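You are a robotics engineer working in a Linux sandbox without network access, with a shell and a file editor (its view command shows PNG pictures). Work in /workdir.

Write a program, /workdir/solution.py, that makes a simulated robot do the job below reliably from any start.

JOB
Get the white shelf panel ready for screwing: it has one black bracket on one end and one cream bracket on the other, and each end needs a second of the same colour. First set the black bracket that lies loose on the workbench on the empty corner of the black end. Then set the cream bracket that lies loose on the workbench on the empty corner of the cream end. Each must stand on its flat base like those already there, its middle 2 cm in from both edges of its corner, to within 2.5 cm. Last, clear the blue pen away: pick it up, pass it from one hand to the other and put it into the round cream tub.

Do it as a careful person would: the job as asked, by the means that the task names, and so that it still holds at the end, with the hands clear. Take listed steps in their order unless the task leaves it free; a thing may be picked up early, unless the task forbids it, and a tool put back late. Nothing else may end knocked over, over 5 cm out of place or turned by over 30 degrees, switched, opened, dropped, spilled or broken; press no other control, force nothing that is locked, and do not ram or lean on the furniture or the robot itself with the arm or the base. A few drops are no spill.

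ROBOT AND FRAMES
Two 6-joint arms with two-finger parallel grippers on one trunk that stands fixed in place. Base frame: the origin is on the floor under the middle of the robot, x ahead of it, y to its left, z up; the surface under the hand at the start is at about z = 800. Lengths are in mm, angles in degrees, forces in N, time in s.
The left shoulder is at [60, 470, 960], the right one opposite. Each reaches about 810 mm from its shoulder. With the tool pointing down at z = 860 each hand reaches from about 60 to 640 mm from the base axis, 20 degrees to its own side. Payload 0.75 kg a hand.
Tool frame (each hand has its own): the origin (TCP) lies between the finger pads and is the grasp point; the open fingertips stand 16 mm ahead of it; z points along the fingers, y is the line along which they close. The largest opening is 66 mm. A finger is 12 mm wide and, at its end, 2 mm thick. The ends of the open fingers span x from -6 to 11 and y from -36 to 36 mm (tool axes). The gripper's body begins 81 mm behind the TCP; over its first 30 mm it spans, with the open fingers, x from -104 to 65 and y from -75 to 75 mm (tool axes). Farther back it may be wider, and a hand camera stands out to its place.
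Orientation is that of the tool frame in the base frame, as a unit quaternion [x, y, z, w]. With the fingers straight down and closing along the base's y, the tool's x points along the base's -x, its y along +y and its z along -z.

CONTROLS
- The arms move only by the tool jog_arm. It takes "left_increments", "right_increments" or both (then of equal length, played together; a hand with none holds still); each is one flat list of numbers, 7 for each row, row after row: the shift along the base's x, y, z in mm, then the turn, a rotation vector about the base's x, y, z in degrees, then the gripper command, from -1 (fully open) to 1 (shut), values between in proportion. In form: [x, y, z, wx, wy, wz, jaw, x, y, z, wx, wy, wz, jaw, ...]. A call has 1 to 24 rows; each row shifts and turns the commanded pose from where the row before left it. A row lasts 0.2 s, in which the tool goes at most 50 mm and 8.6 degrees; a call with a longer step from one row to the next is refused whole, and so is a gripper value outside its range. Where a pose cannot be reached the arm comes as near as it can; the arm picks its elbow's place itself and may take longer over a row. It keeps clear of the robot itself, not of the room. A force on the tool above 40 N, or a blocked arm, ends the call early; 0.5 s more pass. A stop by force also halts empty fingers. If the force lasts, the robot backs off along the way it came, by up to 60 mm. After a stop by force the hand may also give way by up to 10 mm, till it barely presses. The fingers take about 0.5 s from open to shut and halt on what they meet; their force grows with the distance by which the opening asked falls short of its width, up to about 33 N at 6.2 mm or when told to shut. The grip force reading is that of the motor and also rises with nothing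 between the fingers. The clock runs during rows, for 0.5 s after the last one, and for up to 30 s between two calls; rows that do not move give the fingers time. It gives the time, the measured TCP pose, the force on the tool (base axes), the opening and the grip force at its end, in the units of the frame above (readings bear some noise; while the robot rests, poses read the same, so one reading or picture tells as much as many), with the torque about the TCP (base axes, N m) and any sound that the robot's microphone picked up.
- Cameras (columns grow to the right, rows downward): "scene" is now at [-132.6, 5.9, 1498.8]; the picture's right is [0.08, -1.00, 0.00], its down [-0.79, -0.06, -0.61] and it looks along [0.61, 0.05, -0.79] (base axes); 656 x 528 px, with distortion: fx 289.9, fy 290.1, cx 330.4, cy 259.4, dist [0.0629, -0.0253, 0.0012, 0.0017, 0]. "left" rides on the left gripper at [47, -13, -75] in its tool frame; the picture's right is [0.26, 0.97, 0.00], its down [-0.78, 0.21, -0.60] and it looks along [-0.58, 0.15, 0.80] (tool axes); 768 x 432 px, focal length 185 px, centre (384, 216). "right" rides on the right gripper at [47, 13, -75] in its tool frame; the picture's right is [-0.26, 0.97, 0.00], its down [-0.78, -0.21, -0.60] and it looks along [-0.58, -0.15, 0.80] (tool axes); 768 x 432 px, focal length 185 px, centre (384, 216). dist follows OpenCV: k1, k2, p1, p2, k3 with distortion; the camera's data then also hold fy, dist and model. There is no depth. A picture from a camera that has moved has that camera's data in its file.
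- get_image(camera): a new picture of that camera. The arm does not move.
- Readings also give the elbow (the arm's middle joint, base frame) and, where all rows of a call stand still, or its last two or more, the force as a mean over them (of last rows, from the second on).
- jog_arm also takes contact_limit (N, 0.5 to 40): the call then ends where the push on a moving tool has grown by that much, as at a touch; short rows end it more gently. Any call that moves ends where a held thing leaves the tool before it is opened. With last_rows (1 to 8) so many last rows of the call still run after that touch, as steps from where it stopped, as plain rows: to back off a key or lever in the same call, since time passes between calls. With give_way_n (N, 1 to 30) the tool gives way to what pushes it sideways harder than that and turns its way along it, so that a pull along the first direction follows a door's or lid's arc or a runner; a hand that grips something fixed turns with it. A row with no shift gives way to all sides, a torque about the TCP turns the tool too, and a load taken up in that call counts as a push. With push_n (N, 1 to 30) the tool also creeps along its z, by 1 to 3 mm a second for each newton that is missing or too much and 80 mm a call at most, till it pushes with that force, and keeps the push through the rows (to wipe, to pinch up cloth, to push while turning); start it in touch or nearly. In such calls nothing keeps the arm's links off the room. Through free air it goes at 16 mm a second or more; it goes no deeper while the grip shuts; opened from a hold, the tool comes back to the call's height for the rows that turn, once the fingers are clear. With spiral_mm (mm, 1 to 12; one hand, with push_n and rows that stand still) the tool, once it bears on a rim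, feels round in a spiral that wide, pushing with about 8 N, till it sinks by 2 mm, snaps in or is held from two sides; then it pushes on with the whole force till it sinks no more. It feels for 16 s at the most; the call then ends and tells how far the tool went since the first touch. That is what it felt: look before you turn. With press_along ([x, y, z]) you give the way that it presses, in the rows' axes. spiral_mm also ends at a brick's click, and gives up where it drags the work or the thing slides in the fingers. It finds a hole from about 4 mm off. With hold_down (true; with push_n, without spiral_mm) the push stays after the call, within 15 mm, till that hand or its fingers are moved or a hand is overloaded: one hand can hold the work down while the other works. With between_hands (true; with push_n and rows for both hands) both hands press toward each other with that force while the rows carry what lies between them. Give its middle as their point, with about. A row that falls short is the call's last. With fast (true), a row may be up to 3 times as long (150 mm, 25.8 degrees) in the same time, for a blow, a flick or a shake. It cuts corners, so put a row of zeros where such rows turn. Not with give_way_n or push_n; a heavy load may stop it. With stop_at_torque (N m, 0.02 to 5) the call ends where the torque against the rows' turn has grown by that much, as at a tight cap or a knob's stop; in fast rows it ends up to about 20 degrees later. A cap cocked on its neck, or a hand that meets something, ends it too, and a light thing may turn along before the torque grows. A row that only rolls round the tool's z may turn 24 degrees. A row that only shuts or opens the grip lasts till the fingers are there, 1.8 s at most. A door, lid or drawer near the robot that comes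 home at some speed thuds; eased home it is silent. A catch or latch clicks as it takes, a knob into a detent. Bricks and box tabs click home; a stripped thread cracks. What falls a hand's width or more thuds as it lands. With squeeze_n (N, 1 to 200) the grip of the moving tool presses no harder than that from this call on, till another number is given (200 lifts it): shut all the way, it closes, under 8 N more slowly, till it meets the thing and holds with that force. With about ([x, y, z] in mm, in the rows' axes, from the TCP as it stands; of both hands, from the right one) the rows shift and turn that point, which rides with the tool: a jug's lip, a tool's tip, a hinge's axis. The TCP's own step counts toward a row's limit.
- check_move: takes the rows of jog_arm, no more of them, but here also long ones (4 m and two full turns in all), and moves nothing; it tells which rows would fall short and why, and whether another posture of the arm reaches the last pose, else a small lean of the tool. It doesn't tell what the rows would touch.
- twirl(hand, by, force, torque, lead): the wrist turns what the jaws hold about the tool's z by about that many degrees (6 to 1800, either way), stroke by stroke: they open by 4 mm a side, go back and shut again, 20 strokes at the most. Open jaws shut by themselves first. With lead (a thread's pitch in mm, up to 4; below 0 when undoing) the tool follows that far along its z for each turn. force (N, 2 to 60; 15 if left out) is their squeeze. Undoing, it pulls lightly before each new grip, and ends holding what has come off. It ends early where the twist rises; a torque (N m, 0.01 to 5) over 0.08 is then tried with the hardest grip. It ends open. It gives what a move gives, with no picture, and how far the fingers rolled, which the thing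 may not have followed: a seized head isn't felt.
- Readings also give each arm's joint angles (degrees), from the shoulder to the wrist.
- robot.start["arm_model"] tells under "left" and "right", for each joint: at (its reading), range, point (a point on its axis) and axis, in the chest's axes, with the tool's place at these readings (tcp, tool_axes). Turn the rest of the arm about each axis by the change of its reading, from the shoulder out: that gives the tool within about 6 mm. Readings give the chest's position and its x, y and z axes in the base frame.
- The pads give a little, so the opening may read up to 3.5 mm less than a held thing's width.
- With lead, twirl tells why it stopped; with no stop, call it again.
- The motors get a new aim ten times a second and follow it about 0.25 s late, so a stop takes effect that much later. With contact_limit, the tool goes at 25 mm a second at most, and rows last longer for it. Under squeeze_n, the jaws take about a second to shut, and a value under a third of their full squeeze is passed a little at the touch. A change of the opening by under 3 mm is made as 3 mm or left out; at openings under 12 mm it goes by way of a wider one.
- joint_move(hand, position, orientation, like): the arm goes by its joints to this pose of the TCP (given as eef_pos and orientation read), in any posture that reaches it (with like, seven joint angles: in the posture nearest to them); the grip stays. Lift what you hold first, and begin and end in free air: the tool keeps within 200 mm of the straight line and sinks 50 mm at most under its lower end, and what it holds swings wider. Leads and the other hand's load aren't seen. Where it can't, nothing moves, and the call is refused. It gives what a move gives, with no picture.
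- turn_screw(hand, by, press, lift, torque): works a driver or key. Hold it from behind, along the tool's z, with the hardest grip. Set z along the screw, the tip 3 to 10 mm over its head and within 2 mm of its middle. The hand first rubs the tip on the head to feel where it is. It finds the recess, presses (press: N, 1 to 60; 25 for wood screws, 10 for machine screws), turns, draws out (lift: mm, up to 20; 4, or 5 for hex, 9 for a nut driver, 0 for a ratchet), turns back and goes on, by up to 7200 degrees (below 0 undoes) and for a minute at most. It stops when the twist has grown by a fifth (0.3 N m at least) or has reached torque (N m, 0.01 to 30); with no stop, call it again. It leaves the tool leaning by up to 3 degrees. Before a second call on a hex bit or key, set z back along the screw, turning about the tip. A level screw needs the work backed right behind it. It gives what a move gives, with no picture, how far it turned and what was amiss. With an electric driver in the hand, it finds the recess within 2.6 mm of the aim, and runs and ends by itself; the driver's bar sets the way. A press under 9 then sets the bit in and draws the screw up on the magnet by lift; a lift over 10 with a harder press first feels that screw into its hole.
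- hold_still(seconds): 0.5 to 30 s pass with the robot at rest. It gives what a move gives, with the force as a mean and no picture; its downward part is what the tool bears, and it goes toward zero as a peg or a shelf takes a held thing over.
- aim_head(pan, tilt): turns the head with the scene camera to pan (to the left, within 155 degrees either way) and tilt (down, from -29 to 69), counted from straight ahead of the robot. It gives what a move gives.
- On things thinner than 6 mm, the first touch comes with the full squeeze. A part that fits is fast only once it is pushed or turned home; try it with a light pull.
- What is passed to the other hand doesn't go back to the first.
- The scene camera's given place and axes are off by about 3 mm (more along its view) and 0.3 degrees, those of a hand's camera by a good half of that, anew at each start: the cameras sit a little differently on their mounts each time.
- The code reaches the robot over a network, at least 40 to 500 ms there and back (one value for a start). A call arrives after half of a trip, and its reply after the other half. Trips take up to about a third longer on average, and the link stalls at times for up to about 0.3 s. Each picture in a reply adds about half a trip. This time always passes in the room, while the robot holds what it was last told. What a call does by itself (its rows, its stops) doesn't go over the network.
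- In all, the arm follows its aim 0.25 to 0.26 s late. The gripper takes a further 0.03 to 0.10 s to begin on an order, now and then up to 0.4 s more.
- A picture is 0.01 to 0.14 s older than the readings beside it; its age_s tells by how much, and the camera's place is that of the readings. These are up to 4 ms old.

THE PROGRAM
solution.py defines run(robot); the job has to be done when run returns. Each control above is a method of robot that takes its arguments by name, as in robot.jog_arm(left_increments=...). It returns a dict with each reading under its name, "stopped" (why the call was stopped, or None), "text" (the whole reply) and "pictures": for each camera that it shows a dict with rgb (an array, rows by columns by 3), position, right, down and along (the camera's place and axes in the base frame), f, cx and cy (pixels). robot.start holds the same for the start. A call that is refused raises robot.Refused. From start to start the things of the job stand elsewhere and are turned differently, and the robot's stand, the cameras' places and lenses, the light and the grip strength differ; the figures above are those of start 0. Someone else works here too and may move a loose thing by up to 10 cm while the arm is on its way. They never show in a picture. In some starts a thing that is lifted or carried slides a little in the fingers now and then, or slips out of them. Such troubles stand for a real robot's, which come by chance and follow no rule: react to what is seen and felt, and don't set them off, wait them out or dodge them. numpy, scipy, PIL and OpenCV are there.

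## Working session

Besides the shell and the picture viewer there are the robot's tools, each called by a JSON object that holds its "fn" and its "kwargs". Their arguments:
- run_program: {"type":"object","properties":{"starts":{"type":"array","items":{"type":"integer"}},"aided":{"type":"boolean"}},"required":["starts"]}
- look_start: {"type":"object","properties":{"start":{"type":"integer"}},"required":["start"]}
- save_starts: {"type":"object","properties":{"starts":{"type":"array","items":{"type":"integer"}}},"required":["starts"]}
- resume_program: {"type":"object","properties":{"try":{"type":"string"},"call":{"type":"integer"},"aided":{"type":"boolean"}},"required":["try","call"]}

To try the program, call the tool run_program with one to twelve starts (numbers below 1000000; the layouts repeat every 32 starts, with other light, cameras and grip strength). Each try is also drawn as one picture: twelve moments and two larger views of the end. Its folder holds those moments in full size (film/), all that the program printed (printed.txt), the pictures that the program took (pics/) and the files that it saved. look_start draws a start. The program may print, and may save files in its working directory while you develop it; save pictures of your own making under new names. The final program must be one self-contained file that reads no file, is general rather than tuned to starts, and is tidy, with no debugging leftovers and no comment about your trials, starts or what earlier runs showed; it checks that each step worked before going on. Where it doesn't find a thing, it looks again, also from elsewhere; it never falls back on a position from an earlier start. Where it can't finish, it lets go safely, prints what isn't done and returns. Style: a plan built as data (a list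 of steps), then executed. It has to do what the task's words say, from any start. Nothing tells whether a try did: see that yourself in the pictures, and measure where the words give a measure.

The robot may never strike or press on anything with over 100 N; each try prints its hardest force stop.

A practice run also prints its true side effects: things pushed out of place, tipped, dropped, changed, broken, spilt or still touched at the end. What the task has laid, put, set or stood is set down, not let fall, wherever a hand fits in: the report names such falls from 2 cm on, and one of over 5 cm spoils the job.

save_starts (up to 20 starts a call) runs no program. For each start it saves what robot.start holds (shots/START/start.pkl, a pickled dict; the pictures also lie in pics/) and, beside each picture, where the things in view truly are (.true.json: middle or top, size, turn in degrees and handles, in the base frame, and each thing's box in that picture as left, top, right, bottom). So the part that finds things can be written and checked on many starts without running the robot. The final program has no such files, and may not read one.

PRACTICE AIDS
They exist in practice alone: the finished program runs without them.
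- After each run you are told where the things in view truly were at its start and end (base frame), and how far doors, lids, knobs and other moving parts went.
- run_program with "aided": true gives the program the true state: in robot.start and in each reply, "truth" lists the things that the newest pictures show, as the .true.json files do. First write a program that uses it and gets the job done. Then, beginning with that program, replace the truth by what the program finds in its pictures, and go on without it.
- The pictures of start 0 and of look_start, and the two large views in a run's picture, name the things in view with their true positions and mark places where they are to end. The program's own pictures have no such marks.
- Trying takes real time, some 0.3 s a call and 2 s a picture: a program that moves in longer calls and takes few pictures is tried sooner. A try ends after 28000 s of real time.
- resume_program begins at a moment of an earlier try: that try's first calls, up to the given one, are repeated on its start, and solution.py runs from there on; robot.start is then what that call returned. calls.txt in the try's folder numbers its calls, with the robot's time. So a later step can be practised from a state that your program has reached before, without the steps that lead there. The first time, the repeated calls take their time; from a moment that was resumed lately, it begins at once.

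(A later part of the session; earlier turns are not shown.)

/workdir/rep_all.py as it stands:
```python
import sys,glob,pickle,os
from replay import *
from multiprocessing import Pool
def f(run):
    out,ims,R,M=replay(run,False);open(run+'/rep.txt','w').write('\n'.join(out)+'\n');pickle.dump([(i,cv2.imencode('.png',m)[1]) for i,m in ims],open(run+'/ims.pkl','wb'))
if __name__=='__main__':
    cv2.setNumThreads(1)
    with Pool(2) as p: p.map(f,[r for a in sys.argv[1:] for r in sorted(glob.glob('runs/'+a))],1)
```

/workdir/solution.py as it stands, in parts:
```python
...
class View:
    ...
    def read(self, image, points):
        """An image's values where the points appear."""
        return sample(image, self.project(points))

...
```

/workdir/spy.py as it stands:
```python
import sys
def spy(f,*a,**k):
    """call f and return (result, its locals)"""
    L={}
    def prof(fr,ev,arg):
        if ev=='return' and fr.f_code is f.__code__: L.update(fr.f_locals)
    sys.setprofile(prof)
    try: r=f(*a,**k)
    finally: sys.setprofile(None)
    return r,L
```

```bash
cd /workdir && cat parts/p2c_bracket.py parts/inj1.py; (OMP_NUM_THREADS=1 timeout 550 python rep_all.py '010_*' 2>&1 | tail -5)
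```

```text
# ---------------------------------------------------------------- finding the brackets

class Bracket:
    """The bracket's shape: a socket on a flat base with two ears, which lie along x.

    Its frame has the origin in the middle of the socket and z towards the socket's mouth.
    """

    HALF = np.array([7.5, 9.5, 9.4])
    WALL, EAR_RADIUS, EAR_THICKNESS, HOLE_RADIUS = 2.0, 6.85, 2.85, 2.55
    EAR = np.array([13.65, 2.6])
    RESTS = [np.eye(3), turn_x(90), turn_x(-90), turn_x(180), turn_y(129), turn_y(-129)]

    def __init__(self):
        (x, y, z), (ear_x, ear_y), radius = self.HALF, self.EAR, self.EAR_RADIUS
        ear_z, inner_x, inner_y = self.EAR_THICKNESS - z, x - self.WALL, y - self.WALL

        def arc(size, angles, level):
            return [(*(self.EAR + size * turn_z(angle)[:2, 0]), level) for angle in angles]

        chains = [[(0, -y, z), (x, -y, z), (x, y, z), (0, y, z)],
                  [(0, -inner_y, z), (inner_x, -inner_y, z), (inner_x, inner_y, z),
                   (0, inner_y, z)],
                  [(0, -y, -z), (x, -y, -z), (x, ear_y - radius, -z)],
                  [(0, y, -z), (x, y, -z)],
                  [(x, -y, -z), (x, -y, z)],
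                  [(x, ear_y - radius, ear_z), (x, y, ear_z), (x, y, z)],
                  arc(self.HOLE_RADIUS, range(0, 361, 45), 1 - z)]
        for level in (-z, ear_z):
            chains.append([(x, ear_y - radius, level), *arc(radius, range(-90, 91, 20), level),
                           (x, ear_y + radius, level)])
        pieces = []
        for chain in map(np.array, chains):
            for start, end in zip(chain, chain[1:]):
                knots = np.linspace(start, end, int(np.linalg.norm(end - start) / 2.5) + 2)
                pieces += zip((knots[1:] + knots[:-1]) / 2, np.diff(knots, axis=0))
        pieces = np.concatenate([pieces, np.array(pieces) * [-1, 1, 1]])
        self.points, self.tangents = pieces[:, 0], pieces[:, 1]

    def resting(self, point, axes):
        """Its pose with these axes when it touches a level surface, its middle over `point`."""
        return frame(point - (self.points @ axes[2]).min() * UP, axes)

    def edges_seen_from(self, eye):
        depths = np.array([1, 2, 3.5, 6, 10, 15, 21])[:, None]
        sight = self.points[:, None] + unit(eye - self.points)[:, None] * depths
        x, y = np.abs(sight[..., 0]) - self.EAR[0], sight[..., 1] - self.EAR[1]
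        height = sight[..., 2] + self.HALF[2]
        in_ear = ((np.hypot(np.maximum(x, 0), y) < self.EAR_RADIUS - 0.1) & (np.hypot(x, y) > 4)
                  & (height > 0) & (height < self.EAR_THICKNESS))
        seen = ~(in_ear | (np.abs(sight) < self.HALF).all(-1)).any(1)
        return self.points[seen], self.tangents[seen]


BRACKET = Bracket()
LEAST_MARK = 0.05
Corners = namedtuple("Corners", "taken empty")


def peaks(score, grid, least, count=20):
    """The places and heights of the highest separate peaks of a score on the bench grid."""
    tops = (score > least) & (score == ndimage.maximum_filter(score, 13))
    order = np.argsort(-score[tops])[:count]
    return list(zip(grid[tops][order], score[tops][order]))


def panel_marks(view, panel, points):
    """How much darker than the panel the picture is round each point, over the panel's face."""
    face = (beyond_panel(panel, view.level_map(PANEL_Z)) < -6) & (view.clear > 0)
    if not face.any():
        return np.zeros(points.shape[:-1])
    blue = view.tone[..., 2]
    filled = np.where(face, blue, np.median(blue[face]))
    backdrop = cv2.medianBlur((40 * filled).astype(np.uint8), 25) / 40
    marks = np.maximum(backdrop - blue - 0.03, 0) * face
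    return view.read(cv2.GaussianBlur(marks, (0, 0), 2), points)


def corner_marks(view, panel, corners):
    """How strongly a thing shows at each of these corners, and just where (panel frame)."""
    around = np.array(list(itertools.product(range(-24, 25, 2), range(-24, 25, 2), [12])))
    marks = panel_marks(view, panel, out_of(panel, np.array(corners)[:, None] + around))
    weights = (marks + 1e-3) ** 3
    return marks.max(1), corners + weights @ around / weights.sum(1, keepdims=True)


def find_corners(view, panel):
    """For each colour, the taken and the empty corner of its end; None if that isn't clear."""
    ends = []
    for end in (-1, 1):
        corners = np.array([[end * (PANEL_LENGTH / 2 - INSET), side * (PANEL_WIDTH / 2 - INSET), 0]
                            for side in (-1, 1)])
        marks, _ = corner_marks(view, panel, corners)
        if marks.max() < max(LEAST_MARK, 3 * marks.min()):
            return None
        ends.append((marks.max(), Corners(*corners[np.argsort(-marks)])))
    lighter, darker = sorted(ends, key=lambda found: found[0])
    return {"cream": lighter[1], "black": darker[1]}


def spot_brackets(view, panel, colour):
    """Places where a thing of about a bracket's size and of this colour lies, likeliest first."""
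    grid = bench_grid(BENCH_Z + 8)
    on_panel = beyond_panel(panel, grid) < 7
    ground = np.maximum(view.read(woodiness(view), grid), on_panel)
    tone = view.read(view.tone[..., 0 if colour == "black" else 2], grid)
    tone[on_panel] = np.median(tone[(ground > 0.5) & ~on_panel])
    contrast = tone - cv2.medianBlur((40 * tone).astype(np.uint8), 21) / 40
    likeness = ramp(-contrast, 0.2, 0.6) if colour == "black" else ramp(contrast, 0.12, 0.45)
    likeness *= ~on_panel * view.read(blueness(view) < 0.15, grid)
    foreign = averaged(np.maximum(likeness, 1 - ground), disc(9))
    attached = cv2.dilate(foreign, (disc(43, 37) > 0).astype(np.uint8))
    score = averaged(likeness, disc(16)) * (1 - 0.75 * attached)
    spots = peaks(score * ramp(averaged(ground, disc(45, 27)), 0.2, 0.75), grid, 0.08)

    grid = bench_grid(PANEL_Z + 12)
    marks = panel_marks(view, panel, grid) * (beyond_panel(panel, grid) < 0)
    spots += [(spot, min(2 * mark, 0.5)) for spot, mark in peaks(marks, grid, LEAST_MARK)]
    return [spot for spot, _ in sorted(spots, key=lambda found: -found[1])]


def refine(score, steps):
    """Climbs a score from zero values, first trying these steps; gives the top and its values."""
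    simplex = np.vstack([np.zeros(len(steps)), np.diag(steps)])
    options = {"initial_simplex": simplex, "xatol": 0.05, "fatol": 0.01}
    fit = minimize(lambda values: -score(values), simplex[0], method="Nelder-Mead", options=options)
    return -fit.fun, fit.x


def fit_bracket(view, near, reach, rests=Bracket.RESTS, favour=1.15, least=45):
    """The pose of a bracket within `reach` of a point, from its edges; None if none is there.

    `favour` is the weight that standing upright has against the other ways to lie;
    `least` is the support that the edges must find.
    """
    scale = view.scale_at(near)
    span = np.arange(-reach * scale, reach * scale, 1.5)
    shifts = np.array([shift for shift in itertools.product(span, span)
                       if np.hypot(*shift) < reach * scale])

    def outline(pose, edges):
        return view.outline(out_of(pose, edges[0]), edges[1] @ pose[:3, :3].T)

    def slide(axes):
        pose = frame(near, axes)
        pixels, normals, lengths = outline(pose, BRACKET.edges_seen_from(into(pose, view.eye)))
        support = view.edge_support(pixels + shifts[:, None], normals, lengths)
        middle = view.on_level(view.project(near) + shifts[support.argmax()], near[2])[0]
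        return support.max(), frame(middle, axes)

    def polish(rough):
        edges = BRACKET.edges_seen_from(into(rough, view.eye))
        ways = np.eye(6)
        ways[2, :3] = unit(rough[:3, 3] - view.eye)
        doubt = np.array([0, 0, 0.02, 0.05, 0.05, 0])

        def score(values):
            support = view.edge_support(*outline(stepped(rough, values @ ways), edges))
            return support / scale - doubt @ values ** 2

        support, values = refine(score, [1, 1, 4, 3, 3, 4])
        return support, stepped(rough, values * [1, 1, 1, 0, 0, 1] @ ways)

    fits = []
    for rest in rests:
        rough = sorted((slide(turn_z(yaw) @ rest) for yaw in range(0, 360, 10)),
                       key=lambda found: -found[0])
        fits += [polish(pose) for _, pose in rough[:3]]
    support, pose = max(fits, key=lambda found: found[0] * (favour if stands(found[1]) else 1))
    return pose if support > least else None


def stands(bracket):
    return bracket[2, 2] > 0.9


def bracket_colour(view, bracket):
    inside = np.array(list(itertools.product(np.linspace(-0.85, 0.85, 5), repeat=3)))
    own = view.read(view.tone[..., 0], out_of(bracket, inside * Bracket.HALF))
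    around = circle(bracket[:3, 3], 40)
    ground = view.read(view.tone[..., 0], around)[view.read(view.clear, around) > 0.9]
    return "black" if len(ground) and np.median(own) < np.median(ground) - 0.57 else "cream"


# dev: provoke mishaps, chosen by the start pose
def _inject(robot):
    k=int(abs(robot.start['left_eef_pos'][0])*10)
    once=set()
    set0=Job.set_bracket
    def set_bracket(self,colour):
        arm=self.holder(f"{colour} bracket")
        if colour not in once and arm:
            once.add(colour);p=arm.pose
            arm.move(shifted(p,45*UP))
            opts=[turn_x(65),turn_x(-65)] if colour=='black' else [turn_y(-85),turn_y(85)]
            at=self.panel[:3,3]+([-40,-150,45] if colour=='black' else [0,0,55])
            g=max((frame(at,tool_axes(h,0)@o) for o in opts for h in range(0,360,15)),key=lambda g:min(arm.ease(g),15)-.05*abs(bearing(g[:3,2])-arm.heading_to(at)))
            arm.move(shifted(g,90*UP));arm.move(shifted(g,15*UP));arm.open_to(60);arm.move(shifted(arm.pose,90*UP));raise Setback('INJECTED drop')
        set0(self,colour)
    put0=Job.put_pen
    def put_pen(self):
        arm=self.holder('pen')
        if 'pen' not in once and arm:
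            once.add('pen');arm.open_to(30);raise Setback('INJECTED drop')
        put0(self)
    for s in PLAN:
        for i,a in enumerate(s.actions):
            s.actions[i]=({set0:set_bracket,put0:put_pen}.get(a[0],a[0]),*a[1:])
_run2=run
def run(robot):
    _inject(robot);_run2(robot)
DIVERGED 24 get_image
DIVERGED 23 get_image
DIVERGED 24 get_image
```

```bash
cd /workdir && cat replay.py rep_all.py build.sh ims.py calls.py; cat runs/010_start10/printed.txt runs/010_start11/printed.txt
```

```text
"""replay.py RUN [v] : replays the run's own solution against its log, printing measurements; tmp/r_*.png overlays"""
import sys,pickle,types,numpy as np,cv2,glob,os
from spy import spy
np.set_printoptions(precision=1,suppress=True,linewidth=220)
class End(BaseException): pass
class Fake:
    class Refused(Exception): pass
    def __init__(s,log): s.log=[l for l in log if l[0]!='note']; s.start=log[0][2]; s.i=0; s.truth=[]
    def __getattr__(s,n):
        def g(**kw):
            s.i+=1
            if s.i>=len(s.log) or s.log[s.i][0]!=n: print('DIVERGED',s.i,n); raise End
            r=s.log[s.i][2]
            if isinstance(r,str): raise s.Refused(r)
            if n=='get_image': s.truth=r.get('truth',[])
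            return r
        return g
def replay(run,verbose=True,src=None,hook=None):
    M=types.ModuleType('m');exec(open(src or run+'/solution.py').read().split('import pickle, traceback')[0],M.__dict__)
    R=Fake(pickle.load(open(run+'/log.pkl','rb')));out=[];ims=[]
    def tr(name,p):
        c=[t for t in R.truth if t['name']==name and 'centre' in t]
        return (p-min(c,key=lambda t:np.linalg.norm(p-t['centre']))['centre']).round(0) if c else ''
    def show(v,pts,label):
        im=np.ascontiguousarray(v.rgb[...,::-1].astype(np.uint8))
        for p in pts:
            if np.abs(p).max()<2000: cv2.circle(im,tuple(p.round().astype(int).tolist()),1,(0,255,0),-1)
        cv2.putText(im,f'{R.i} {label}',(5,28),0,1,(0,255,255),2);ims.append((R.i,im))
    def wrap(name,rep,owner=None):
        owner=owner or M;f=getattr(owner,name)
        def g(*a,**k):
            L={};old=sys.getprofile()
            def prof(fr,ev,arg):
                if ev=='return' and fr.f_code is f.__code__: L.update(fr.f_locals)
            sys.setprofile(prof);r=None
            try: r=f(*a,**k);return r
            finally:
                sys.setprofile(None)
                try: t=rep(r,L)
                except Exception as e: t='?'+repr(e)
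                if hook: hook(name,r,L,R,M)
                if t is not None:
                    out.append(f'{R.i} {name} {t}')
                    if verbose: print(out[-1])
                sys.setprofile(old)
        setattr(owner,name,g)
    def r_br(r,L):
        p=L['pose'];v=L['view'];show(v,v.project(M.out_of(p,M.BRACKET.edges_seen_from(M.into(p,v.eye))[0][::2])),'br')
        return f"sup {L['support']:.0f} {M.bracket_colour(v,p)} up={int(M.stands(p))} yaw {M.bearing(p[:3,0]):.0f} d {p[:3,3]-L['near']} err {tr('shelf bracket',p[:3,3])}"
    def r_pa(r,L):
        v=L['view'];p=L['panel'];h=np.array([[1,1,0],[1,-1,0],[-1,-1,0],[-1,1,0],[1,1,0]])*[175,68.5,0]
        show(v,v.project(M.out_of(p,np.concatenate([np.linspace(a,b,30) for a,b in zip(h,h[1:])]))),'panel')
        return f"n {L['fitting']} rot {M.turn_vector(p[:3,:3])}"
    def r_pen(r,L):
        p=L['corrected'](L['fit'].x) if 'fit' in L else L['pen']
        for v in L['views']: show(v,v.project(M.out_of(p,np.linspace(*M.PEN_ENDS,12))),'pen')
        return f"x {L['fit'].x*L['spread']} res {np.abs(L['fit'].fun).max():.1f} ends {[s[1].astype(int).tolist() for s in L['streaks']]} err {tr('ballpoint pen',p[:3,3])}" if 'fit' in L else 'unseen'
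    def r_tub(r,L):
        if 'ways' not in L: return 'none'
        p=L['rough']+L['values']@L['ways'];show(L['view'],M.tub_outline(L['view'],p)[0][0][::2],'tub')
        return f"sup {L['support']:.0f} {p} err {tr('screw tub',p+[0,0,43])}"
    wrap('fit_bracket',r_br);wrap('panel_close_up',r_pa);wrap('fit_pen',r_pen);wrap('find_tub',r_tub)
    wrap('shows_pen_in_tub',lambda r,L:f"{(M.blueness(L['view'])*M.over_tub(L['view'],L['tub'])>.2).sum()}")
    wrap('corner_marks',lambda r,L:f'{r[0][0]:.2f} {(r[1]-L["corners"])[0,:2]}' if len(r[0])==1 else None);wrap('cheapest',lambda r,L:f"{L['what']} {L['cost']:.1f}")
    wrap('touch_down',lambda r,L:f"{np.array(L['levels'])-L['goal'][2,3]} xy {L['self'].pose[:2,3]-L['goal'][:2,3]}",M.Arm)
    wrap('grip',lambda r,L:f"{L['self'].side} gap {L['self'].gap} held {L['pose'][:3,3]} q {L['self'].joints.round()} tilt {np.degrees(np.arccos(-L['self'].pose[2,2])):.0f}",M.Arm)
    M.print=lambda *a:(out.append(f'{R.i} >>> {a[0]}'),verbose and print(out[-1]))
    try: M.run(R)
    except End: pass
    return out,ims,R,M
def montage(ims,cols=4,w=384,path='tmp/a.png'):
    ims=[cv2.resize(i,(w,w*9//16),interpolation=cv2.INTER_AREA) for _,i in ims]
    while len(ims)%cols: ims.append(ims[0]*0)
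    cv2.imwrite(path,np.vstack([np.hstack(ims[k:k+cols]) for k in range(0,len(ims),cols)]))
if __name__=='__main__':
    run=glob.glob('runs/'+sys.argv[1])[0];lo,hi=map(int,sys.argv[2:4]) if len(sys.argv)>3 else (0,9999)
    out,ims,R,M=replay(run,False)
    print('\n'.join(o for o in out if lo<=int(o.split()[0])<=hi))
    ims=[x for x in ims if lo<=x[0]<=hi]
    if ims: montage(ims,*((2,640) if len(ims)<=4 else (3,448) if len(ims)<=9 else (4,352)))
import sys,glob,pickle,os
from replay import *
from multiprocessing import Pool
def f(run):
    out,ims,R,M=replay(run,False);open(run+'/rep.txt','w').write('\n'.join(out)+'\n');pickle.dump([(i,cv2.imencode('.png',m)[1]) for i,m in ims],open(run+'/ims.pkl','wb'))
if __name__=='__main__':
    cv2.setNumThreads(1)
    with Pool(2) as p: p.map(f,[r for a in sys.argv[1:] for r in sorted(glob.glob('runs/'+a))],1)
cd /workdir; cat parts/p[0-9]*.py > lib.py
if [ "$1" = final ]; then cp lib.py solution.py; else cat lib.py parts/dev_rec.py parts/dev_tail.py $1 > solution.py; fi
# ims.py cols width run:call[,call..][:crop] ...   overlays if any, else raw pictures
import sys,pickle,cv2,numpy as np
from replay import montage
o=[]
for a in sys.argv[3:]:
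    run,calls,*crop=a.split(':');run='runs/'+run
    try: I=dict(pickle.load(open(run+'/ims.pkl','rb'))[::-1])
    except Exception: I={}
    log=None
    for c in calls.split(','):
        raw=c.endswith('r');c=int(c.rstrip('r'))
        if c in I and not raw: m=cv2.imdecode(I[c],1)
        else:
            log=log or pickle.load(open(run+'/log.pkl','rb'));m=np.ascontiguousarray(np.array(list(log[c][2]['pictures'].values())[0]['rgb'],np.uint8)[...,::-1])
        if crop: x,y,w=map(int,crop[0].split(','));m=m[y:y+w*9//16,x:x+w]
        o.append((c,m))
montage(o,int(sys.argv[1]),int(sys.argv[2]))
# calls.py run lo hi
import sys,pickle,numpy as np
log=pickle.load(open('runs/'+sys.argv[1]+'/log.pkl','rb'));last={}
for i,(n,k,r) in enumerate(log):
    show=int(sys.argv[2])<=i<=int(sys.argv[3])
    if isinstance(r,str): print(i,n,r);continue
    if n=='get_image':
        T=[(t['name'][-3:],*[int(x) for x in t['centre']],int(t.get('yaw',0)),t.get('tilt')) for t in r.get('truth',[]) if t['name'] in('ballpoint pen','screw tub','shelf bracket','shelf panel')]
        if show: print(i,k['camera'],[t for t in T if t not in last])
        last.update({t:1 for t in T})
    elif n in('jog_arm','joint_move') and show and len(sys.argv)<5:
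        h=k.get('hand') or list(k)[0].split('_')[0];print(i,h[0],np.round(r[h+'_eef_pos']).astype(int),r[h+'_finger_gap'],np.round(r[h+'_contact_force']).astype(int),'STOP' if r['stopped'] else '',r.get('sound') or '')
Setback: INJECTED drop
Setback: the cream bracket is not where it was
Setback: INJECTED drop
Setback: the cream bracket is out of reach
Setback: the cream bracket is not where it was
Setback: the cream bracket was not found
Setback: the cream bracket was not found
Setback: the cream bracket is not where it was
Not done: set the cream bracket on the empty corner of the cream end
Not done: pass the pen from one hand to the other and put it into the tub
Not done: see that both brackets still stand on their corners
Setback: INJECTED drop
Setback: the black bracket is not on its corner yet
Setback: INJECTED drop
Setback: the cream bracket is not where it was
Setback: the cream bracket is not where it was
Setback: the cream bracket is not where it was
Setback: the cream bracket is not where it was
Setback: the cream bracket is not where it was
Setback: the cream bracket is not where it was
Not done: set the cream bracket on the empty corner of the cream end
Not done: pass the pen from one hand to the other and put it into the tub
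Not done: see that both brackets still stand on their corners
```

```bash
cd /workdir && python - <<'E'
s=open('replay.py').read()
s=s.replace("exec(open(src or run+'/solution.py').read().split('import pickle, traceback')[0],M.__dict__)","T=open(src or run+'/solution.py').read();exec(T.split('import pickle, traceback')[0]+('\\n#'+T.split('# dev: provoke')[1] if '# dev: provoke' in T else ''),M.__dict__)")
open('replay.py','w').write(s)
E
OMP_NUM_THREADS=1 timeout 560 python rep_all.py '010_start1?' 2>&1 | tail -5; grep -n '' runs/010_start10/rep.txt | sed -n '/INJECTED/,$p' | cut -d: -f2- | cut -c1-130 | tail -50
```

```text
225 fit_bracket sup 41 cream up=0 yaw 36 d [-0.5 -3.2  1.4] err [227. 897.  -8.]
233 fit_bracket sup 47 cream up=0 yaw -137 d [17.3 29.3  2.2] err [ 82. 183.  -7.]
236 fit_bracket sup 39 cream up=0 yaw -137 d [-8.3 -3.7  1.7] err [ 74. 180.  -8.]
247 fit_bracket sup 47 black up=0 yaw -166 d [ 0.8 -4.3  2. ] err [287. 887.  -8.]
258 panel_close_up n 41 rot [ -2.7   0.5 -48.6]
258 fit_bracket sup 25 cream up=0 yaw -46 d [43.6 -8.7  0.3] err [129.  32.   1.]
268 panel_close_up n 39 rot [ -1.   -2.  -45.7]
268 fit_bracket sup -11 cream up=0 yaw -49 d [-31.4  -3.5  -1.2] err [-123.   96.   -1.]
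278 panel_close_up n 40 rot [ -2.9   1.  -48.7]
278 fit_bracket sup 26 cream up=0 yaw -48 d [35.9 -8.6  0.4] err [103.  59.   1.]
288 panel_close_up n 41 rot [ -0.5  -1.1 -45.5]
288 fit_bracket sup -10 cream up=0 yaw 126 d [-18.9 -18.1  -2.3] err [  87. -130.   -2.]
298 panel_close_up n 29 rot [ -7.9   8.7 -42.6]
298 fit_bracket sup 4 cream up=0 yaw -47 d [ 24.8 -23.6  -4.2] err [170. -28.  -4.]
301 >>> Setback: the cream bracket was not found
305 corner_marks 1.19 [-9.  -2.9]
309 panel_close_up n 24 rot [ -0.5  -0.6 -45.9]
309 fit_bracket sup 17 cream up=1 yaw 87 d [ 17.3 -18.1  -8.6] err [ 57. -90. -18.]
316 fit_bracket sup 52 cream up=0 yaw 36 d [-5.8  2.7  5.4] err [226. 900.  -4.]
319 fit_bracket sup 43 cream up=0 yaw 37 d [ 1.8 -2.2  0.9] err [228. 897.  -9.]
327 fit_bracket sup 46 cream up=0 yaw -137 d [15.6 24.3  2.8] err [ 78. 178.  -7.]
330 fit_bracket sup 39 cream up=0 yaw -138 d [-3.2  1.5  0.4] err [ 74. 180.  -9.]
338 fit_bracket sup 43 cream up=0 yaw -145 d [17.9  5.7 -0.2] err [322. 600. -10.]
349 fit_bracket sup 48 black up=0 yaw -166 d [-0.7 -1.   1.7] err [288. 887.  -8.]
360 panel_close_up n 39 rot [ -2.5   0.5 -48.6]
360 fit_bracket sup 27 cream up=0 yaw -48 d [21.9 20.1 -1.2] err [104.  61.  -1.]
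370 panel_close_up n 41 rot [ -1.1  -1.9 -45.8]
370 fit_bracket sup -11 cream up=0 yaw 132 d [-34.   -1.6  -2.1] err [-123.   94.   -2.]
380 panel_close_up n 41 rot [ -2.8   0.7 -48.7]
380 fit_bracket sup 26 cream up=0 yaw -49 d [36.4 -8.9 -0.1] err [103.  59.   0.]
390 panel_close_up n 38 rot [ -0.4  -1.5 -45.7]
390 fit_bracket sup -9 cream up=0 yaw 131 d [-25.2  -8.5  -1.3] err [  81. -123.   -1.]
400 panel_close_up n 35 rot [ -4.6   3.2 -44.6]
400 fit_bracket sup 2 cream up=0 yaw 138 d [-4.6  3.3 -4.1] err [140.  -1.  -4.]
403 >>> Setback: the cream bracket was not found
407 corner_marks 1.29 [-8.5 -3. ]
411 fit_bracket sup 25 cream up=0 yaw 4 d [15.6  0.9 -3.1] err [ 56. -86. -13.]
418 fit_bracket sup 49 cream up=0 yaw 38 d [2.3 3.2 3.3] err [228. 900.  -6.]
421 fit_bracket sup 42 cream up=0 yaw 36 d [-0.5 -2.8  1.5] err [228. 897.  -8.]
429 fit_bracket sup 54 cream up=0 yaw 24 d [ 43.2 -22.1   2. ] err [105. 132.  -8.]
432 fit_bracket sup 27 cream up=0 yaw 30 d [17.7 -6.1  0.1] err [123. 126. -10.]
440 fit_bracket sup 41 cream up=0 yaw -139 d [23.3  7.8  4. ] err [321. 602.  -6.]
451 fit_bracket sup 48 cream up=0 yaw 12 d [ 10.4 -24.1   0.9] err [293. 870.  -9.]
454 fit_bracket sup 49 cream up=0 yaw 31 d [-9.6 -4.5  3.4] err [284. 865.  -6.]
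454 cheapest the cream bracket 17.2
458 fit_bracket sup 13 cream up=0 yaw 37 d [ 3.  -1.5  1.9] err [287. 864.  -4.]
458 >>> Setback: the cream bracket is not where it was
464 >>> Not done: set the cream bracket on the empty corner of the cream end
464 >>> Not done: pass the pen from one hand to the other and put it into the tub
464 >>> Not done: see that both brackets still stand on their corners
```

```bash
cd /workdir && awk '$1>=20 && $1<=225' runs/010_start10/rep.txt | cut -c1-120; python calls.py 010_start10 70 200 t | cut -c1-150 | grep -v '\[\]'
```

```text
20 grip right gap 18.5 held [ 1.9  0.  12.7] q [ 12.  18. 115.   0.  46.  18.] tilt 0
25 >>> Setback: INJECTED drop
36 panel_close_up n 25 rot [ -0.8  -0.5 -45.5]
36 fit_bracket sup 107 black up=1 yaw 123 d [  8.6 -20.6   0.1] err [  3. -11.   1.]
39 fit_bracket sup 98 black up=1 yaw 125 d [-0.5  4.4  0.7] err [ 2. -6.  1.]
39 cheapest the black bracket -2.6
43 fit_bracket sup 104 black up=1 yaw 124 d [-1.5  0.7 -1.2] err [ 1. -6. -0.]
45 fit_bracket sup 110 black up=1 yaw 124 d [ 0.1  1.4 -1.1] err [ 1. -4. -1.]
46 grip right gap 18.5 held [ 4.3 -0.  13.4] q [ 35.  18. 115.   0.  47.  91.] tilt 0
49 panel_close_up n 20 rot [ -1.1  -0.6 -45. ]
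61 touch_down [11.7 10.2  7.7  5.6  3.   1.6 -0.3 -2.5 -2.6 -2.8] xy [-0.1 -1.2]
66 panel_close_up n 25 rot [ -1.4  -0.9 -45.1]
66 fit_bracket sup 119 black up=1 yaw 94 d [-3.1 -1.8 -2.2] err [-2. -6. -4.]
71 corner_marks 1.26 [-8.7 -2.9]
74 corner_marks 1.24 [-8.5 -2.6]
78 fit_bracket sup 85 cream up=1 yaw 84 d [ 6.4 -3.4  3.2] err [0. 1. 4.]
81 fit_bracket sup 115 cream up=1 yaw 85 d [-3.2  0.1  4.6] err [-3.  1.  5.]
81 cheapest the cream bracket 1.4
86 fit_bracket sup -31 cream up=1 yaw -111 d [14.5  2.4 -2.7] err [ 49. -42.   2.]
86 >>> Setback: the cream bracket is not where it was
93 corner_marks 1.10 [-8.8 -3.7]
97 fit_bracket sup 121 cream up=1 yaw 86 d [ 1.6 -1.2  8.2] err [-0.  3.  9.]
100 fit_bracket sup 134 cream up=1 yaw 87 d [-1.8 -1.8  7.6] err [-2.  1.  8.]
100 cheapest the cream bracket -2.8
105 fit_bracket sup 123 cream up=1 yaw 87 d [ 4.1 -6.7 -0.1] err [ 2. -6.  8.]
107 fit_bracket sup 116 cream up=1 yaw 86 d [-0.6  0.  -1. ] err [ 1. -6.  7.]
108 grip left gap 18.2 held [ 3.1 -0.  14.7] q [ 48.  43.  69.  -0.  68. 134.] tilt 1
114 >>> Setback: INJECTED drop
121 corner_marks 1.20 [-8.9 -2.9]
125 panel_close_up n 22 rot [ -0.6  -0.6 -45.9]
125 fit_bracket sup 17 cream up=0 yaw -17 d [ 14.5 -14.2  -3.7] err [ 55. -86. -13.]
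132 fit_bracket sup 46 cream up=0 yaw 41 d [16.2  8.9 -0.4] err [320. 600. -10.]
135 fit_bracket sup 51 cream up=0 yaw -145 d [-1.9 -3.9 -1.1] err [318. 596. -11.]
135 cheapest the cream bracket inf
135 >>> Setback: the cream bracket is out of reach
142 corner_marks 1.24 [-8.7 -2.9]
146 panel_close_up n 22 rot [ -0.6  -0.5 -45.8]
146 fit_bracket sup 17 cream up=0 yaw 57 d [ 17.3 -30.4   0.9] err [  54. -102.   -9.]
153 fit_bracket sup 41 cream up=0 yaw 50 d [19.8  7.1  1.8] err [321. 601.  -8.]
161 fit_bracket sup 50 cream up=0 yaw 38 d [0.6 2.7 5.2] err [227. 900.  -4.]
164 fit_bracket sup 42 cream up=0 yaw 37 d [ 1.  -2.4  1.9] err [228. 897.  -8.]
172 fit_bracket sup 45 cream up=0 yaw -136 d [19.4 28.   2.1] err [ 81. 182.  -7.]
175 fit_bracket sup 42 cream up=0 yaw -137 d [-10.6  -6.   -1.5] err [ 71. 176. -11.]
186 fit_bracket sup 49 cream up=0 yaw 13 d [  5.6 -20.6  -0.2] err [295. 870. -10.]
189 fit_bracket sup 49 cream up=0 yaw 28 d [-10.3  -5.1   2.4] err [284. 865.  -7.]
189 cheapest the cream bracket 16.9
193 fit_bracket sup 12 cream up=0 yaw 35 d [ 4.1 -0.7  1.9] err [288. 865.  -5.]
193 >>> Setback: the cream bracket is not where it was
200 corner_marks 1.08 [-8.9 -3.6]
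204 panel_close_up n 24 rot [ -0.5  -0.6 -45.9]
204 fit_bracket sup 19 cream up=1 yaw 151 d [  9.8 -16.7   0.7] err [ 53. -89.  -9.]
211 fit_bracket sup 45 cream up=0 yaw 86 d [ -4.2 -39.    4.1] err [-207.  816.   -5.]
214 fit_bracket sup 27 cream up=0 yaw -95 d [ -1.4 -21.2   3.6] err [-209.  795.   -6.]
222 fit_bracket sup 51 cream up=0 yaw 38 d [-7.   3.7  3.7] err [228. 901.  -6.]
225 fit_bracket sup 41 cream up=0 yaw 36 d [-0.5 -3.2  1.4] err [227. 897.  -8.]
86 left [('ket', 416, 85, 809, -89, 0)]
121 scene [('ket', 323, -144, 9, -63, 0)]
```

```bash
cd /workdir && awk '$1>=100' runs/010_start11/rep.txt | cut -c1-120 | head -60; python calls.py 010_start11 90 400 t | cut -c1-150 | grep -v '\[\]'
```

```text
101 panel_close_up n 26 rot [ -0.5  -0.3 -44.8]
101 fit_bracket sup 127 black up=1 yaw 101 d [-1.2 -2.3 -4.2] err [-1.  2. -8.]
106 corner_marks 1.01 [-8.1 -1.4]
109 corner_marks 1.02 [-7.8 -1.6]
113 fit_bracket sup 158 cream up=1 yaw 86 d [-6.1 -3.7  3.5] err [-9. -8.  4.]
116 fit_bracket sup 154 cream up=1 yaw 88 d [ 4.8  3.5 -0.6] err [-4. -4. -0.]
116 cheapest the cream bracket -1.8
121 fit_bracket sup 143 cream up=1 yaw 86 d [1.8 1.5 4.4] err [-2. -3.  4.]
123 fit_bracket sup 129 cream up=1 yaw 88 d [ 1.   2.8 -3.8] err [-1.  0.  0.]
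125 grip left gap 18.4 held [ 3.7 -0.  12.4] q [ 44.  47.  62.  -0.  71. 132.] tilt 0
131 >>> Setback: INJECTED drop
138 corner_marks 1.02 [-8.  -1.6]
142 panel_close_up n 13 rot [  1.2  -1.7 -44.6]
142 fit_bracket sup 116 cream up=1 yaw 11 d [-1.5 -3.8  7.5] err [4. 1. 8.]
145 panel_close_up n 8 rot [  2.5  -3.3 -44.8]
145 fit_bracket sup 104 cream up=0 yaw -167 d [-3.7 -0.8  0.8] err [1. 0. 1.]
145 cheapest the cream bracket 10.7
149 panel_close_up n 15 rot [ -0.1   0.3 -43.9]
149 fit_bracket sup 43 cream up=0 yaw -173 d [-6.7  3.7 -3. ] err [-6.  4. -2.]
149 >>> Setback: the cream bracket is not where it was
156 corner_marks 1.08 [-8.7 -1.3]
160 panel_close_up n 13 rot [  0.9  -1.8 -44.7]
160 fit_bracket sup 113 cream up=1 yaw 10 d [-1.6 -4.1  6.2] err [4. 1. 7.]
163 panel_close_up n 7 rot [  2.4  -3.1 -44.7]
163 fit_bracket sup 104 cream up=0 yaw -167 d [-3.3 -0.3  0.4] err [1. 1. 1.]
163 cheapest the cream bracket 12.3
167 panel_close_up n 15 rot [ -0.1   0.2 -43.8]
167 fit_bracket sup 43 cream up=0 yaw -172 d [-7.4  3.6 -2.8] err [-6.  4. -2.]
167 >>> Setback: the cream bracket is not where it was
174 corner_marks 0.98 [-7.9 -2. ]
178 panel_close_up n 14 rot [  1.   -1.7 -44.6]
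178 fit_bracket sup 112 cream up=1 yaw 11 d [ 1.3 -4.1  8.1] err [4. 1. 9.]
181 panel_close_up n 7 rot [  2.7  -3.  -44.5]
181 fit_bracket sup 116 cream up=0 yaw -167 d [-3.   0.  -1.4] err [ 1.  1. -1.]
181 cheapest the cream bracket 10.7
185 panel_close_up n 14 rot [ -0.    0.2 -43.9]
185 fit_bracket sup 38 cream up=0 yaw -173 d [-6.9  3.4 -1.5] err [-5.  4. -3.]
185 >>> Setback: the cream bracket is not where it was
192 corner_marks 0.99 [-8.2 -1.4]
196 panel_close_up n 14 rot [  0.9  -1.5 -44.6]
196 fit_bracket sup 124 cream up=1 yaw 11 d [-1.7 -4.2  8.9] err [4. 1. 9.]
199 panel_close_up n 8 rot [  2.5  -3.1 -44.6]
199 fit_bracket sup 103 cream up=0 yaw -167 d [-2.8  0.3 -1.1] err [ 1.  1. -1.]
199 cheapest the cream bracket 10.7
203 panel_close_up n 15 rot [ -0.    0.1 -44. ]
203 fit_bracket sup 31 cream up=0 yaw -166 d [-6.   4.4 -2.5] err [-5.  6. -3.]
203 >>> Setback: the cream bracket is not where it was
210 corner_marks 1.09 [-8.5 -1.5]
214 panel_close_up n 14 rot [  0.8  -1.9 -44.6]
214 fit_bracket sup 113 cream up=1 yaw 10 d [-1.9 -4.5  9.5] err [ 4.  1. 10.]
217 panel_close_up n 9 rot [  2.7  -3.2 -44.6]
217 fit_bracket sup 118 cream up=0 yaw -167 d [-2.8  0.5 -1.4] err [ 1.  1. -1.]
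217 cheapest the cream bracket 12.4
221 panel_close_up n 15 rot [  0.1   0.1 -44.1]
221 fit_bracket sup 40 cream up=0 yaw -173 d [-6.6  3.3 -1.8] err [-5.  4. -3.]
221 >>> Setback: the cream bracket is not where it was
228 corner_marks 0.96 [-8.7 -2. ]
232 panel_close_up n 14 rot [  0.6  -1.9 -44.7]
232 fit_bracket sup 115 cream up=1 yaw 11 d [ 1.7 -4.1  6.5] err [5. 1. 7.]
235 panel_close_up n 11 rot [  2.6  -3.1 -44.7]
101 right [('ket', 458, -185, 819, -79, 0)]
138 scene [('ket', 357, -153, 809, 12, 180), ('pen', 326, -205, 804, 92, 90)]
241 right [('ket', 357, -157, 812, 24, 132), ('nel', 384, -42, 805, -45, 0), ('ket', 530, -128, 819, -135, 0), ('ket', 243, 41, 819, -90, 0)]
```

```bash
cd /workdir && python ims.py 2 600 010_start11:142r,145r,149r,149 && cat parts/p2a_view.py | sed -n 1,142p
```

```text
# ---------------------------------------------------------------- cameras

class View:
    """One picture with the camera that took it."""

    FINGER_PARTS = (
        [(-3, 0, 18), (11, 0, 18), (11, 3, 18), (-19, 6, -57), (22, 6, -57), (22, 26, -57),
         (-19, 26, -57)],
        list(itertools.product((20, 30), (4, 26), (-57, -38))),
        list(itertools.product((-19, 22), (6, 27), (-80, -56))))

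    def __init__(self, picture):
        self.rgb = np.asarray(picture["rgb"], np.float32)
        axes = np.array([picture["right"], picture["down"], picture["along"]]).T
        self.pose = frame(picture["position"], Rotation.from_matrix(axes).as_matrix())
        self.focal = np.array([picture["f"], picture.get("fy", picture["f"])])
        self.centre = np.array([picture["cx"], picture["cy"]])
        self.distortion = picture.get("dist", np.zeros(5))
        self.tone = np.log(cv2.GaussianBlur(self.rgb, (0, 0), 0.7) + 10)
        self.warmth = self.tone[..., 0] - self.tone[..., 2]
        self.clear = np.ones(self.rgb.shape[:2], np.float32)
        self.glare = ramp(self.rgb.min(2), 235, 250)
        shade = np.dstack([np.exp(self.tone / 2) / 8, self.warmth / 2])
        down, right = np.gradient(shade, axis=(0, 1))
        self.contrast = np.dstack([(right * right).sum(2), (right * down).sum(2),
                                   (down * down).sum(2)])

    @property
    def eye(self):
        return self.pose[:3, 3]

    def zone(self, corners):
        """Per pixel: 1 in the part of the picture that these corners span."""
        outline = cv2.convexHull(self.project(corners).astype(np.int32))
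        return cv2.fillConvexPoly(np.zeros_like(self.clear), outline, 1)

    def hide(self, corners):
        self.clear *= 1 - self.zone(corners)

    def hide_fingers(self, tool, gap):
        for part, side in itertools.product(self.FINGER_PARTS, (-1, 1)):
            self.hide(out_of(tool, (np.array(part) + [0, gap / 2, 0]) * [1, side, 1]))

    def project(self, points):
        local = into(self.pose, points)
        flat = local[..., :2] / np.maximum(local[..., 2:], 1)
        x, y = flat[..., 0], flat[..., 1]
        k1, k2, p1, p2, k3 = self.distortion
        r2 = np.minimum(x * x + y * y, 3)
        gain = 1 + r2 * (k1 + r2 * (k2 + r2 * k3))
        return np.stack([x * gain + 2 * p1 * x * y + p2 * (r2 + 2 * x * x),
                         y * gain + 2 * p2 * x * y + p1 * (r2 + 2 * y * y)],
                        -1) * self.focal + self.centre

    def rays(self, pixels):
        flat = (np.reshape(pixels, (-1, 1, 2)) - self.centre) / self.focal
        flat = cv2.undistortPoints(flat, np.eye(3), np.array(self.distortion, float))[:, 0]
        return unit(np.c_[flat, np.ones(len(flat))] @ self.pose[:3, :3].T)

    def on_level(self, pixels, z):
        rays = self.rays(pixels)
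        return self.eye + rays * (z - self.eye[2]) / np.minimum(rays[:, 2:], -1e-3)

    def level_map(self, z):
        """For each pixel, the point that it shows on a level."""
        rows, columns = np.indices(self.clear.shape)
        return self.on_level(np.stack([columns, rows], -1), z).reshape(self.rgb.shape)

    def scale_at(self, point):
        """Pixels per mm."""
        return self.outline(point, self.pose[:3, 0])[2]

    def read(self, image, points):
        """An image's values where the points appear."""
        return sample(image, self.project(points))

    def outline(self, points, tangents):
        """Pixels, normals and lengths per mm of short pieces of edge."""
        pixels = self.project(points)
        along = self.project(points + tangents) - pixels
        return pixels, unit(along)[..., ::-1] * [-1, 1], np.linalg.norm(along, axis=-1)

    def edge_support(self, pixels, normals, lengths):
        """How well pieces of edge lie on the picture's edges; hidden pieces count nothing."""
        xx, xy, yy = np.moveaxis(sample(self.contrast, pixels), -1, 0)
        nx, ny = normals[..., 0].astype(np.float32), normals[..., 1].astype(np.float32)
        across = np.abs(xx * nx * nx + 2 * xy * nx * ny + yy * ny * ny)
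        strength = np.maximum(np.sqrt(across) - np.sqrt(np.abs(xx + yy - across)), 0)
        expected = 0.25 - 0.2 * sample(self.glare, pixels)
        support = (strength / (strength + 0.07) - expected) * sample(self.clear, pixels)
        return (support * lengths).sum(-1)

    def wood_warmth(self):
        """The log ratio of red to blue that the bench top has in this picture."""
        grid = bench_grid(BENCH_Z)[::3, ::3]
        warmth = self.read(self.warmth * self.clear, grid)
        return np.median(warmth[warmth > 0.25]) if (warmth > 0.25).any() else 0.6


def sample(image, pixels):
    """An image's values at the pixels, 0 outside it."""
    spots = np.asarray(pixels, np.float32).reshape(len(pixels), -1, 2)
    values = cv2.remap(image.astype(np.float32, copy=False), spots, None, cv2.INTER_LINEAR)
    return values.reshape(pixels.shape[:-1] + image.shape[2:])


GRID_STEP = 3.0


def bench_grid(z):
    """Points on a level that cover all the bench within the arms' reach."""
    x, y = np.meshgrid(np.arange(120, 860, GRID_STEP), np.arange(-700, 700, GRID_STEP))
    return np.stack([x, y, np.full_like(x, z)], -1)


def disc(radius, hole=-1.0):
    """An averaging kernel on the bench grid: a disc, or with `hole` a ring."""
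    reach = int(radius / GRID_STEP)
    distance = GRID_STEP * np.hypot(*np.mgrid[-reach:reach + 1, -reach:reach + 1])
    kernel = ((distance <= radius) & (distance > hole)).astype(np.float32)
    return kernel / kernel.sum()


def averaged(image, kernel):
    return cv2.filter2D(image.astype(np.float32), -1, kernel, borderType=cv2.BORDER_CONSTANT)


def circle(middle, radius):
    return middle + np.array([radius * turn_z(angle)[:, 0] for angle in range(0, 360, 15)])


def ramp(values, low, high):
    return np.clip((values - low) / (high - low), 0, 1)


def woodiness(view):
    """Per pixel: 1 for the colour of the bench top, 0 for anything else."""
    green = view.tone[..., 1] - view.tone[..., 2]
    return (ramp(view.warmth - view.wood_warmth(), -0.4, -0.2)
            * ramp(green - 0.2 * view.warmth, -0.05, 0.05))
```

View /workdir/tmp/a.png

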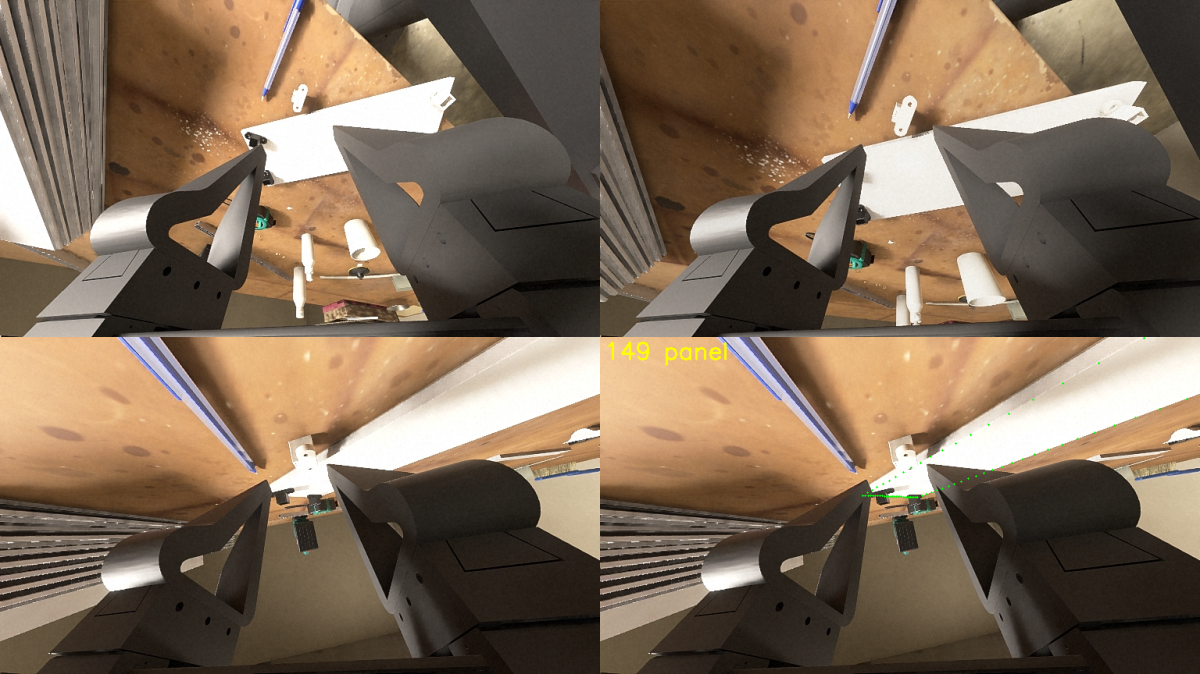

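```bash
cd /workdir && awk '$1>=235' runs/010_start11/rep.txt | cut -c1-120 | head -12; python calls.py 010_start11 235 246 | cut -c1-170; python ims.py 2 600 010_start11:239,241r; cat parts/p2b_panel.py | sed -n '/^class Clutter/,$p'
```

```text
235 panel_close_up n 11 rot [  2.6  -3.1 -44.7]
235 fit_bracket sup 117 cream up=0 yaw -168 d [-3.5 -0.3 -1.9] err [ 1.  1. -1.]
235 cheapest the cream bracket 13.7
239 panel_close_up n 16 rot [  1.2  -0.1 -44. ]
239 fit_bracket sup 109 cream up=0 yaw -168 d [ 0.2  1.7 -0.5] err [ 1.  2. -2.]
241 panel_close_up n 16 rot [  1.1  -0.2 -43.8]
241 fit_bracket sup 37 cream up=0 yaw -168 d [-8.9 -9.6 -5.3] err [ -8.  -3. -10.]
241 >>> Setback: the cream bracket is not where it was
247 >>> Not done: set the cream bracket on the empty corner of the cream end
247 >>> Not done: pass the pen from one hand to the other and put it into the tub
247 >>> Not done: see that both brackets still stand on their corners
235 right []
236 r [ 360 -152  886] 42.4 [3 4 6]  
237 r [346 -94 887] 42.4 [-12 -24  -1]  
238 r [ 351 -124  839] 42.4 [12 22 -6]  
239 right []
240 r [ 355 -139  817] 42.2 [ 9 20  0]  
241 right [('ket', 357, -157, 812, 24, 132), ('nel', 384, -42, 805, -45, 0), ('ket', 530, -128, 819, -135, 0), ('ket', 243, 41, 819, -90, 0)]
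245 r [ 348 -111  858] 42.4 [-11 -22   1]  
246 r [ 310 -157 1048] 42.4 [  0  -2 -10]  
class Clutter:
    """The room that things other than the panel may take up, judged by their outlines."""

    HAND = np.array([(x, y, z) for xs, ys, z in (((-20, 25), (-40, 40), 0),
                                                 ((-30, 40), (-60, 60), -40),
                                                 ((55, 80), (-40, 0, 40), -50),
                                                 ((-40, 40), (-90, -60, 60, 90), -70),
                                                 ((-120, -80), (-35, 35), -80))
                     for x in xs for y in ys], float)

    def __init__(self, view, panel):
        foreign = (woodiness(view) < 0.5) & (beyond_panel(panel, view.level_map(PANEL_Z)) > 10)
        self.view, self.bulky = view, ndimage.binary_opening(foreign, np.ones((7, 7)))

    def at(self, points):
        """How many of the points may lie inside something; high ones count less."""
        heights = points[:, 2] - BENCH_Z
        columns = points[:, None] - np.outer(heights, np.linspace(0, 1, 5))[..., None] * UP
        return self.view.read(self.bulky, columns).min(1) @ (1 - ramp(heights, 60, 150))

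    def round_hand(self, tool):
        return self.at(out_of(tool, self.HAND))
```

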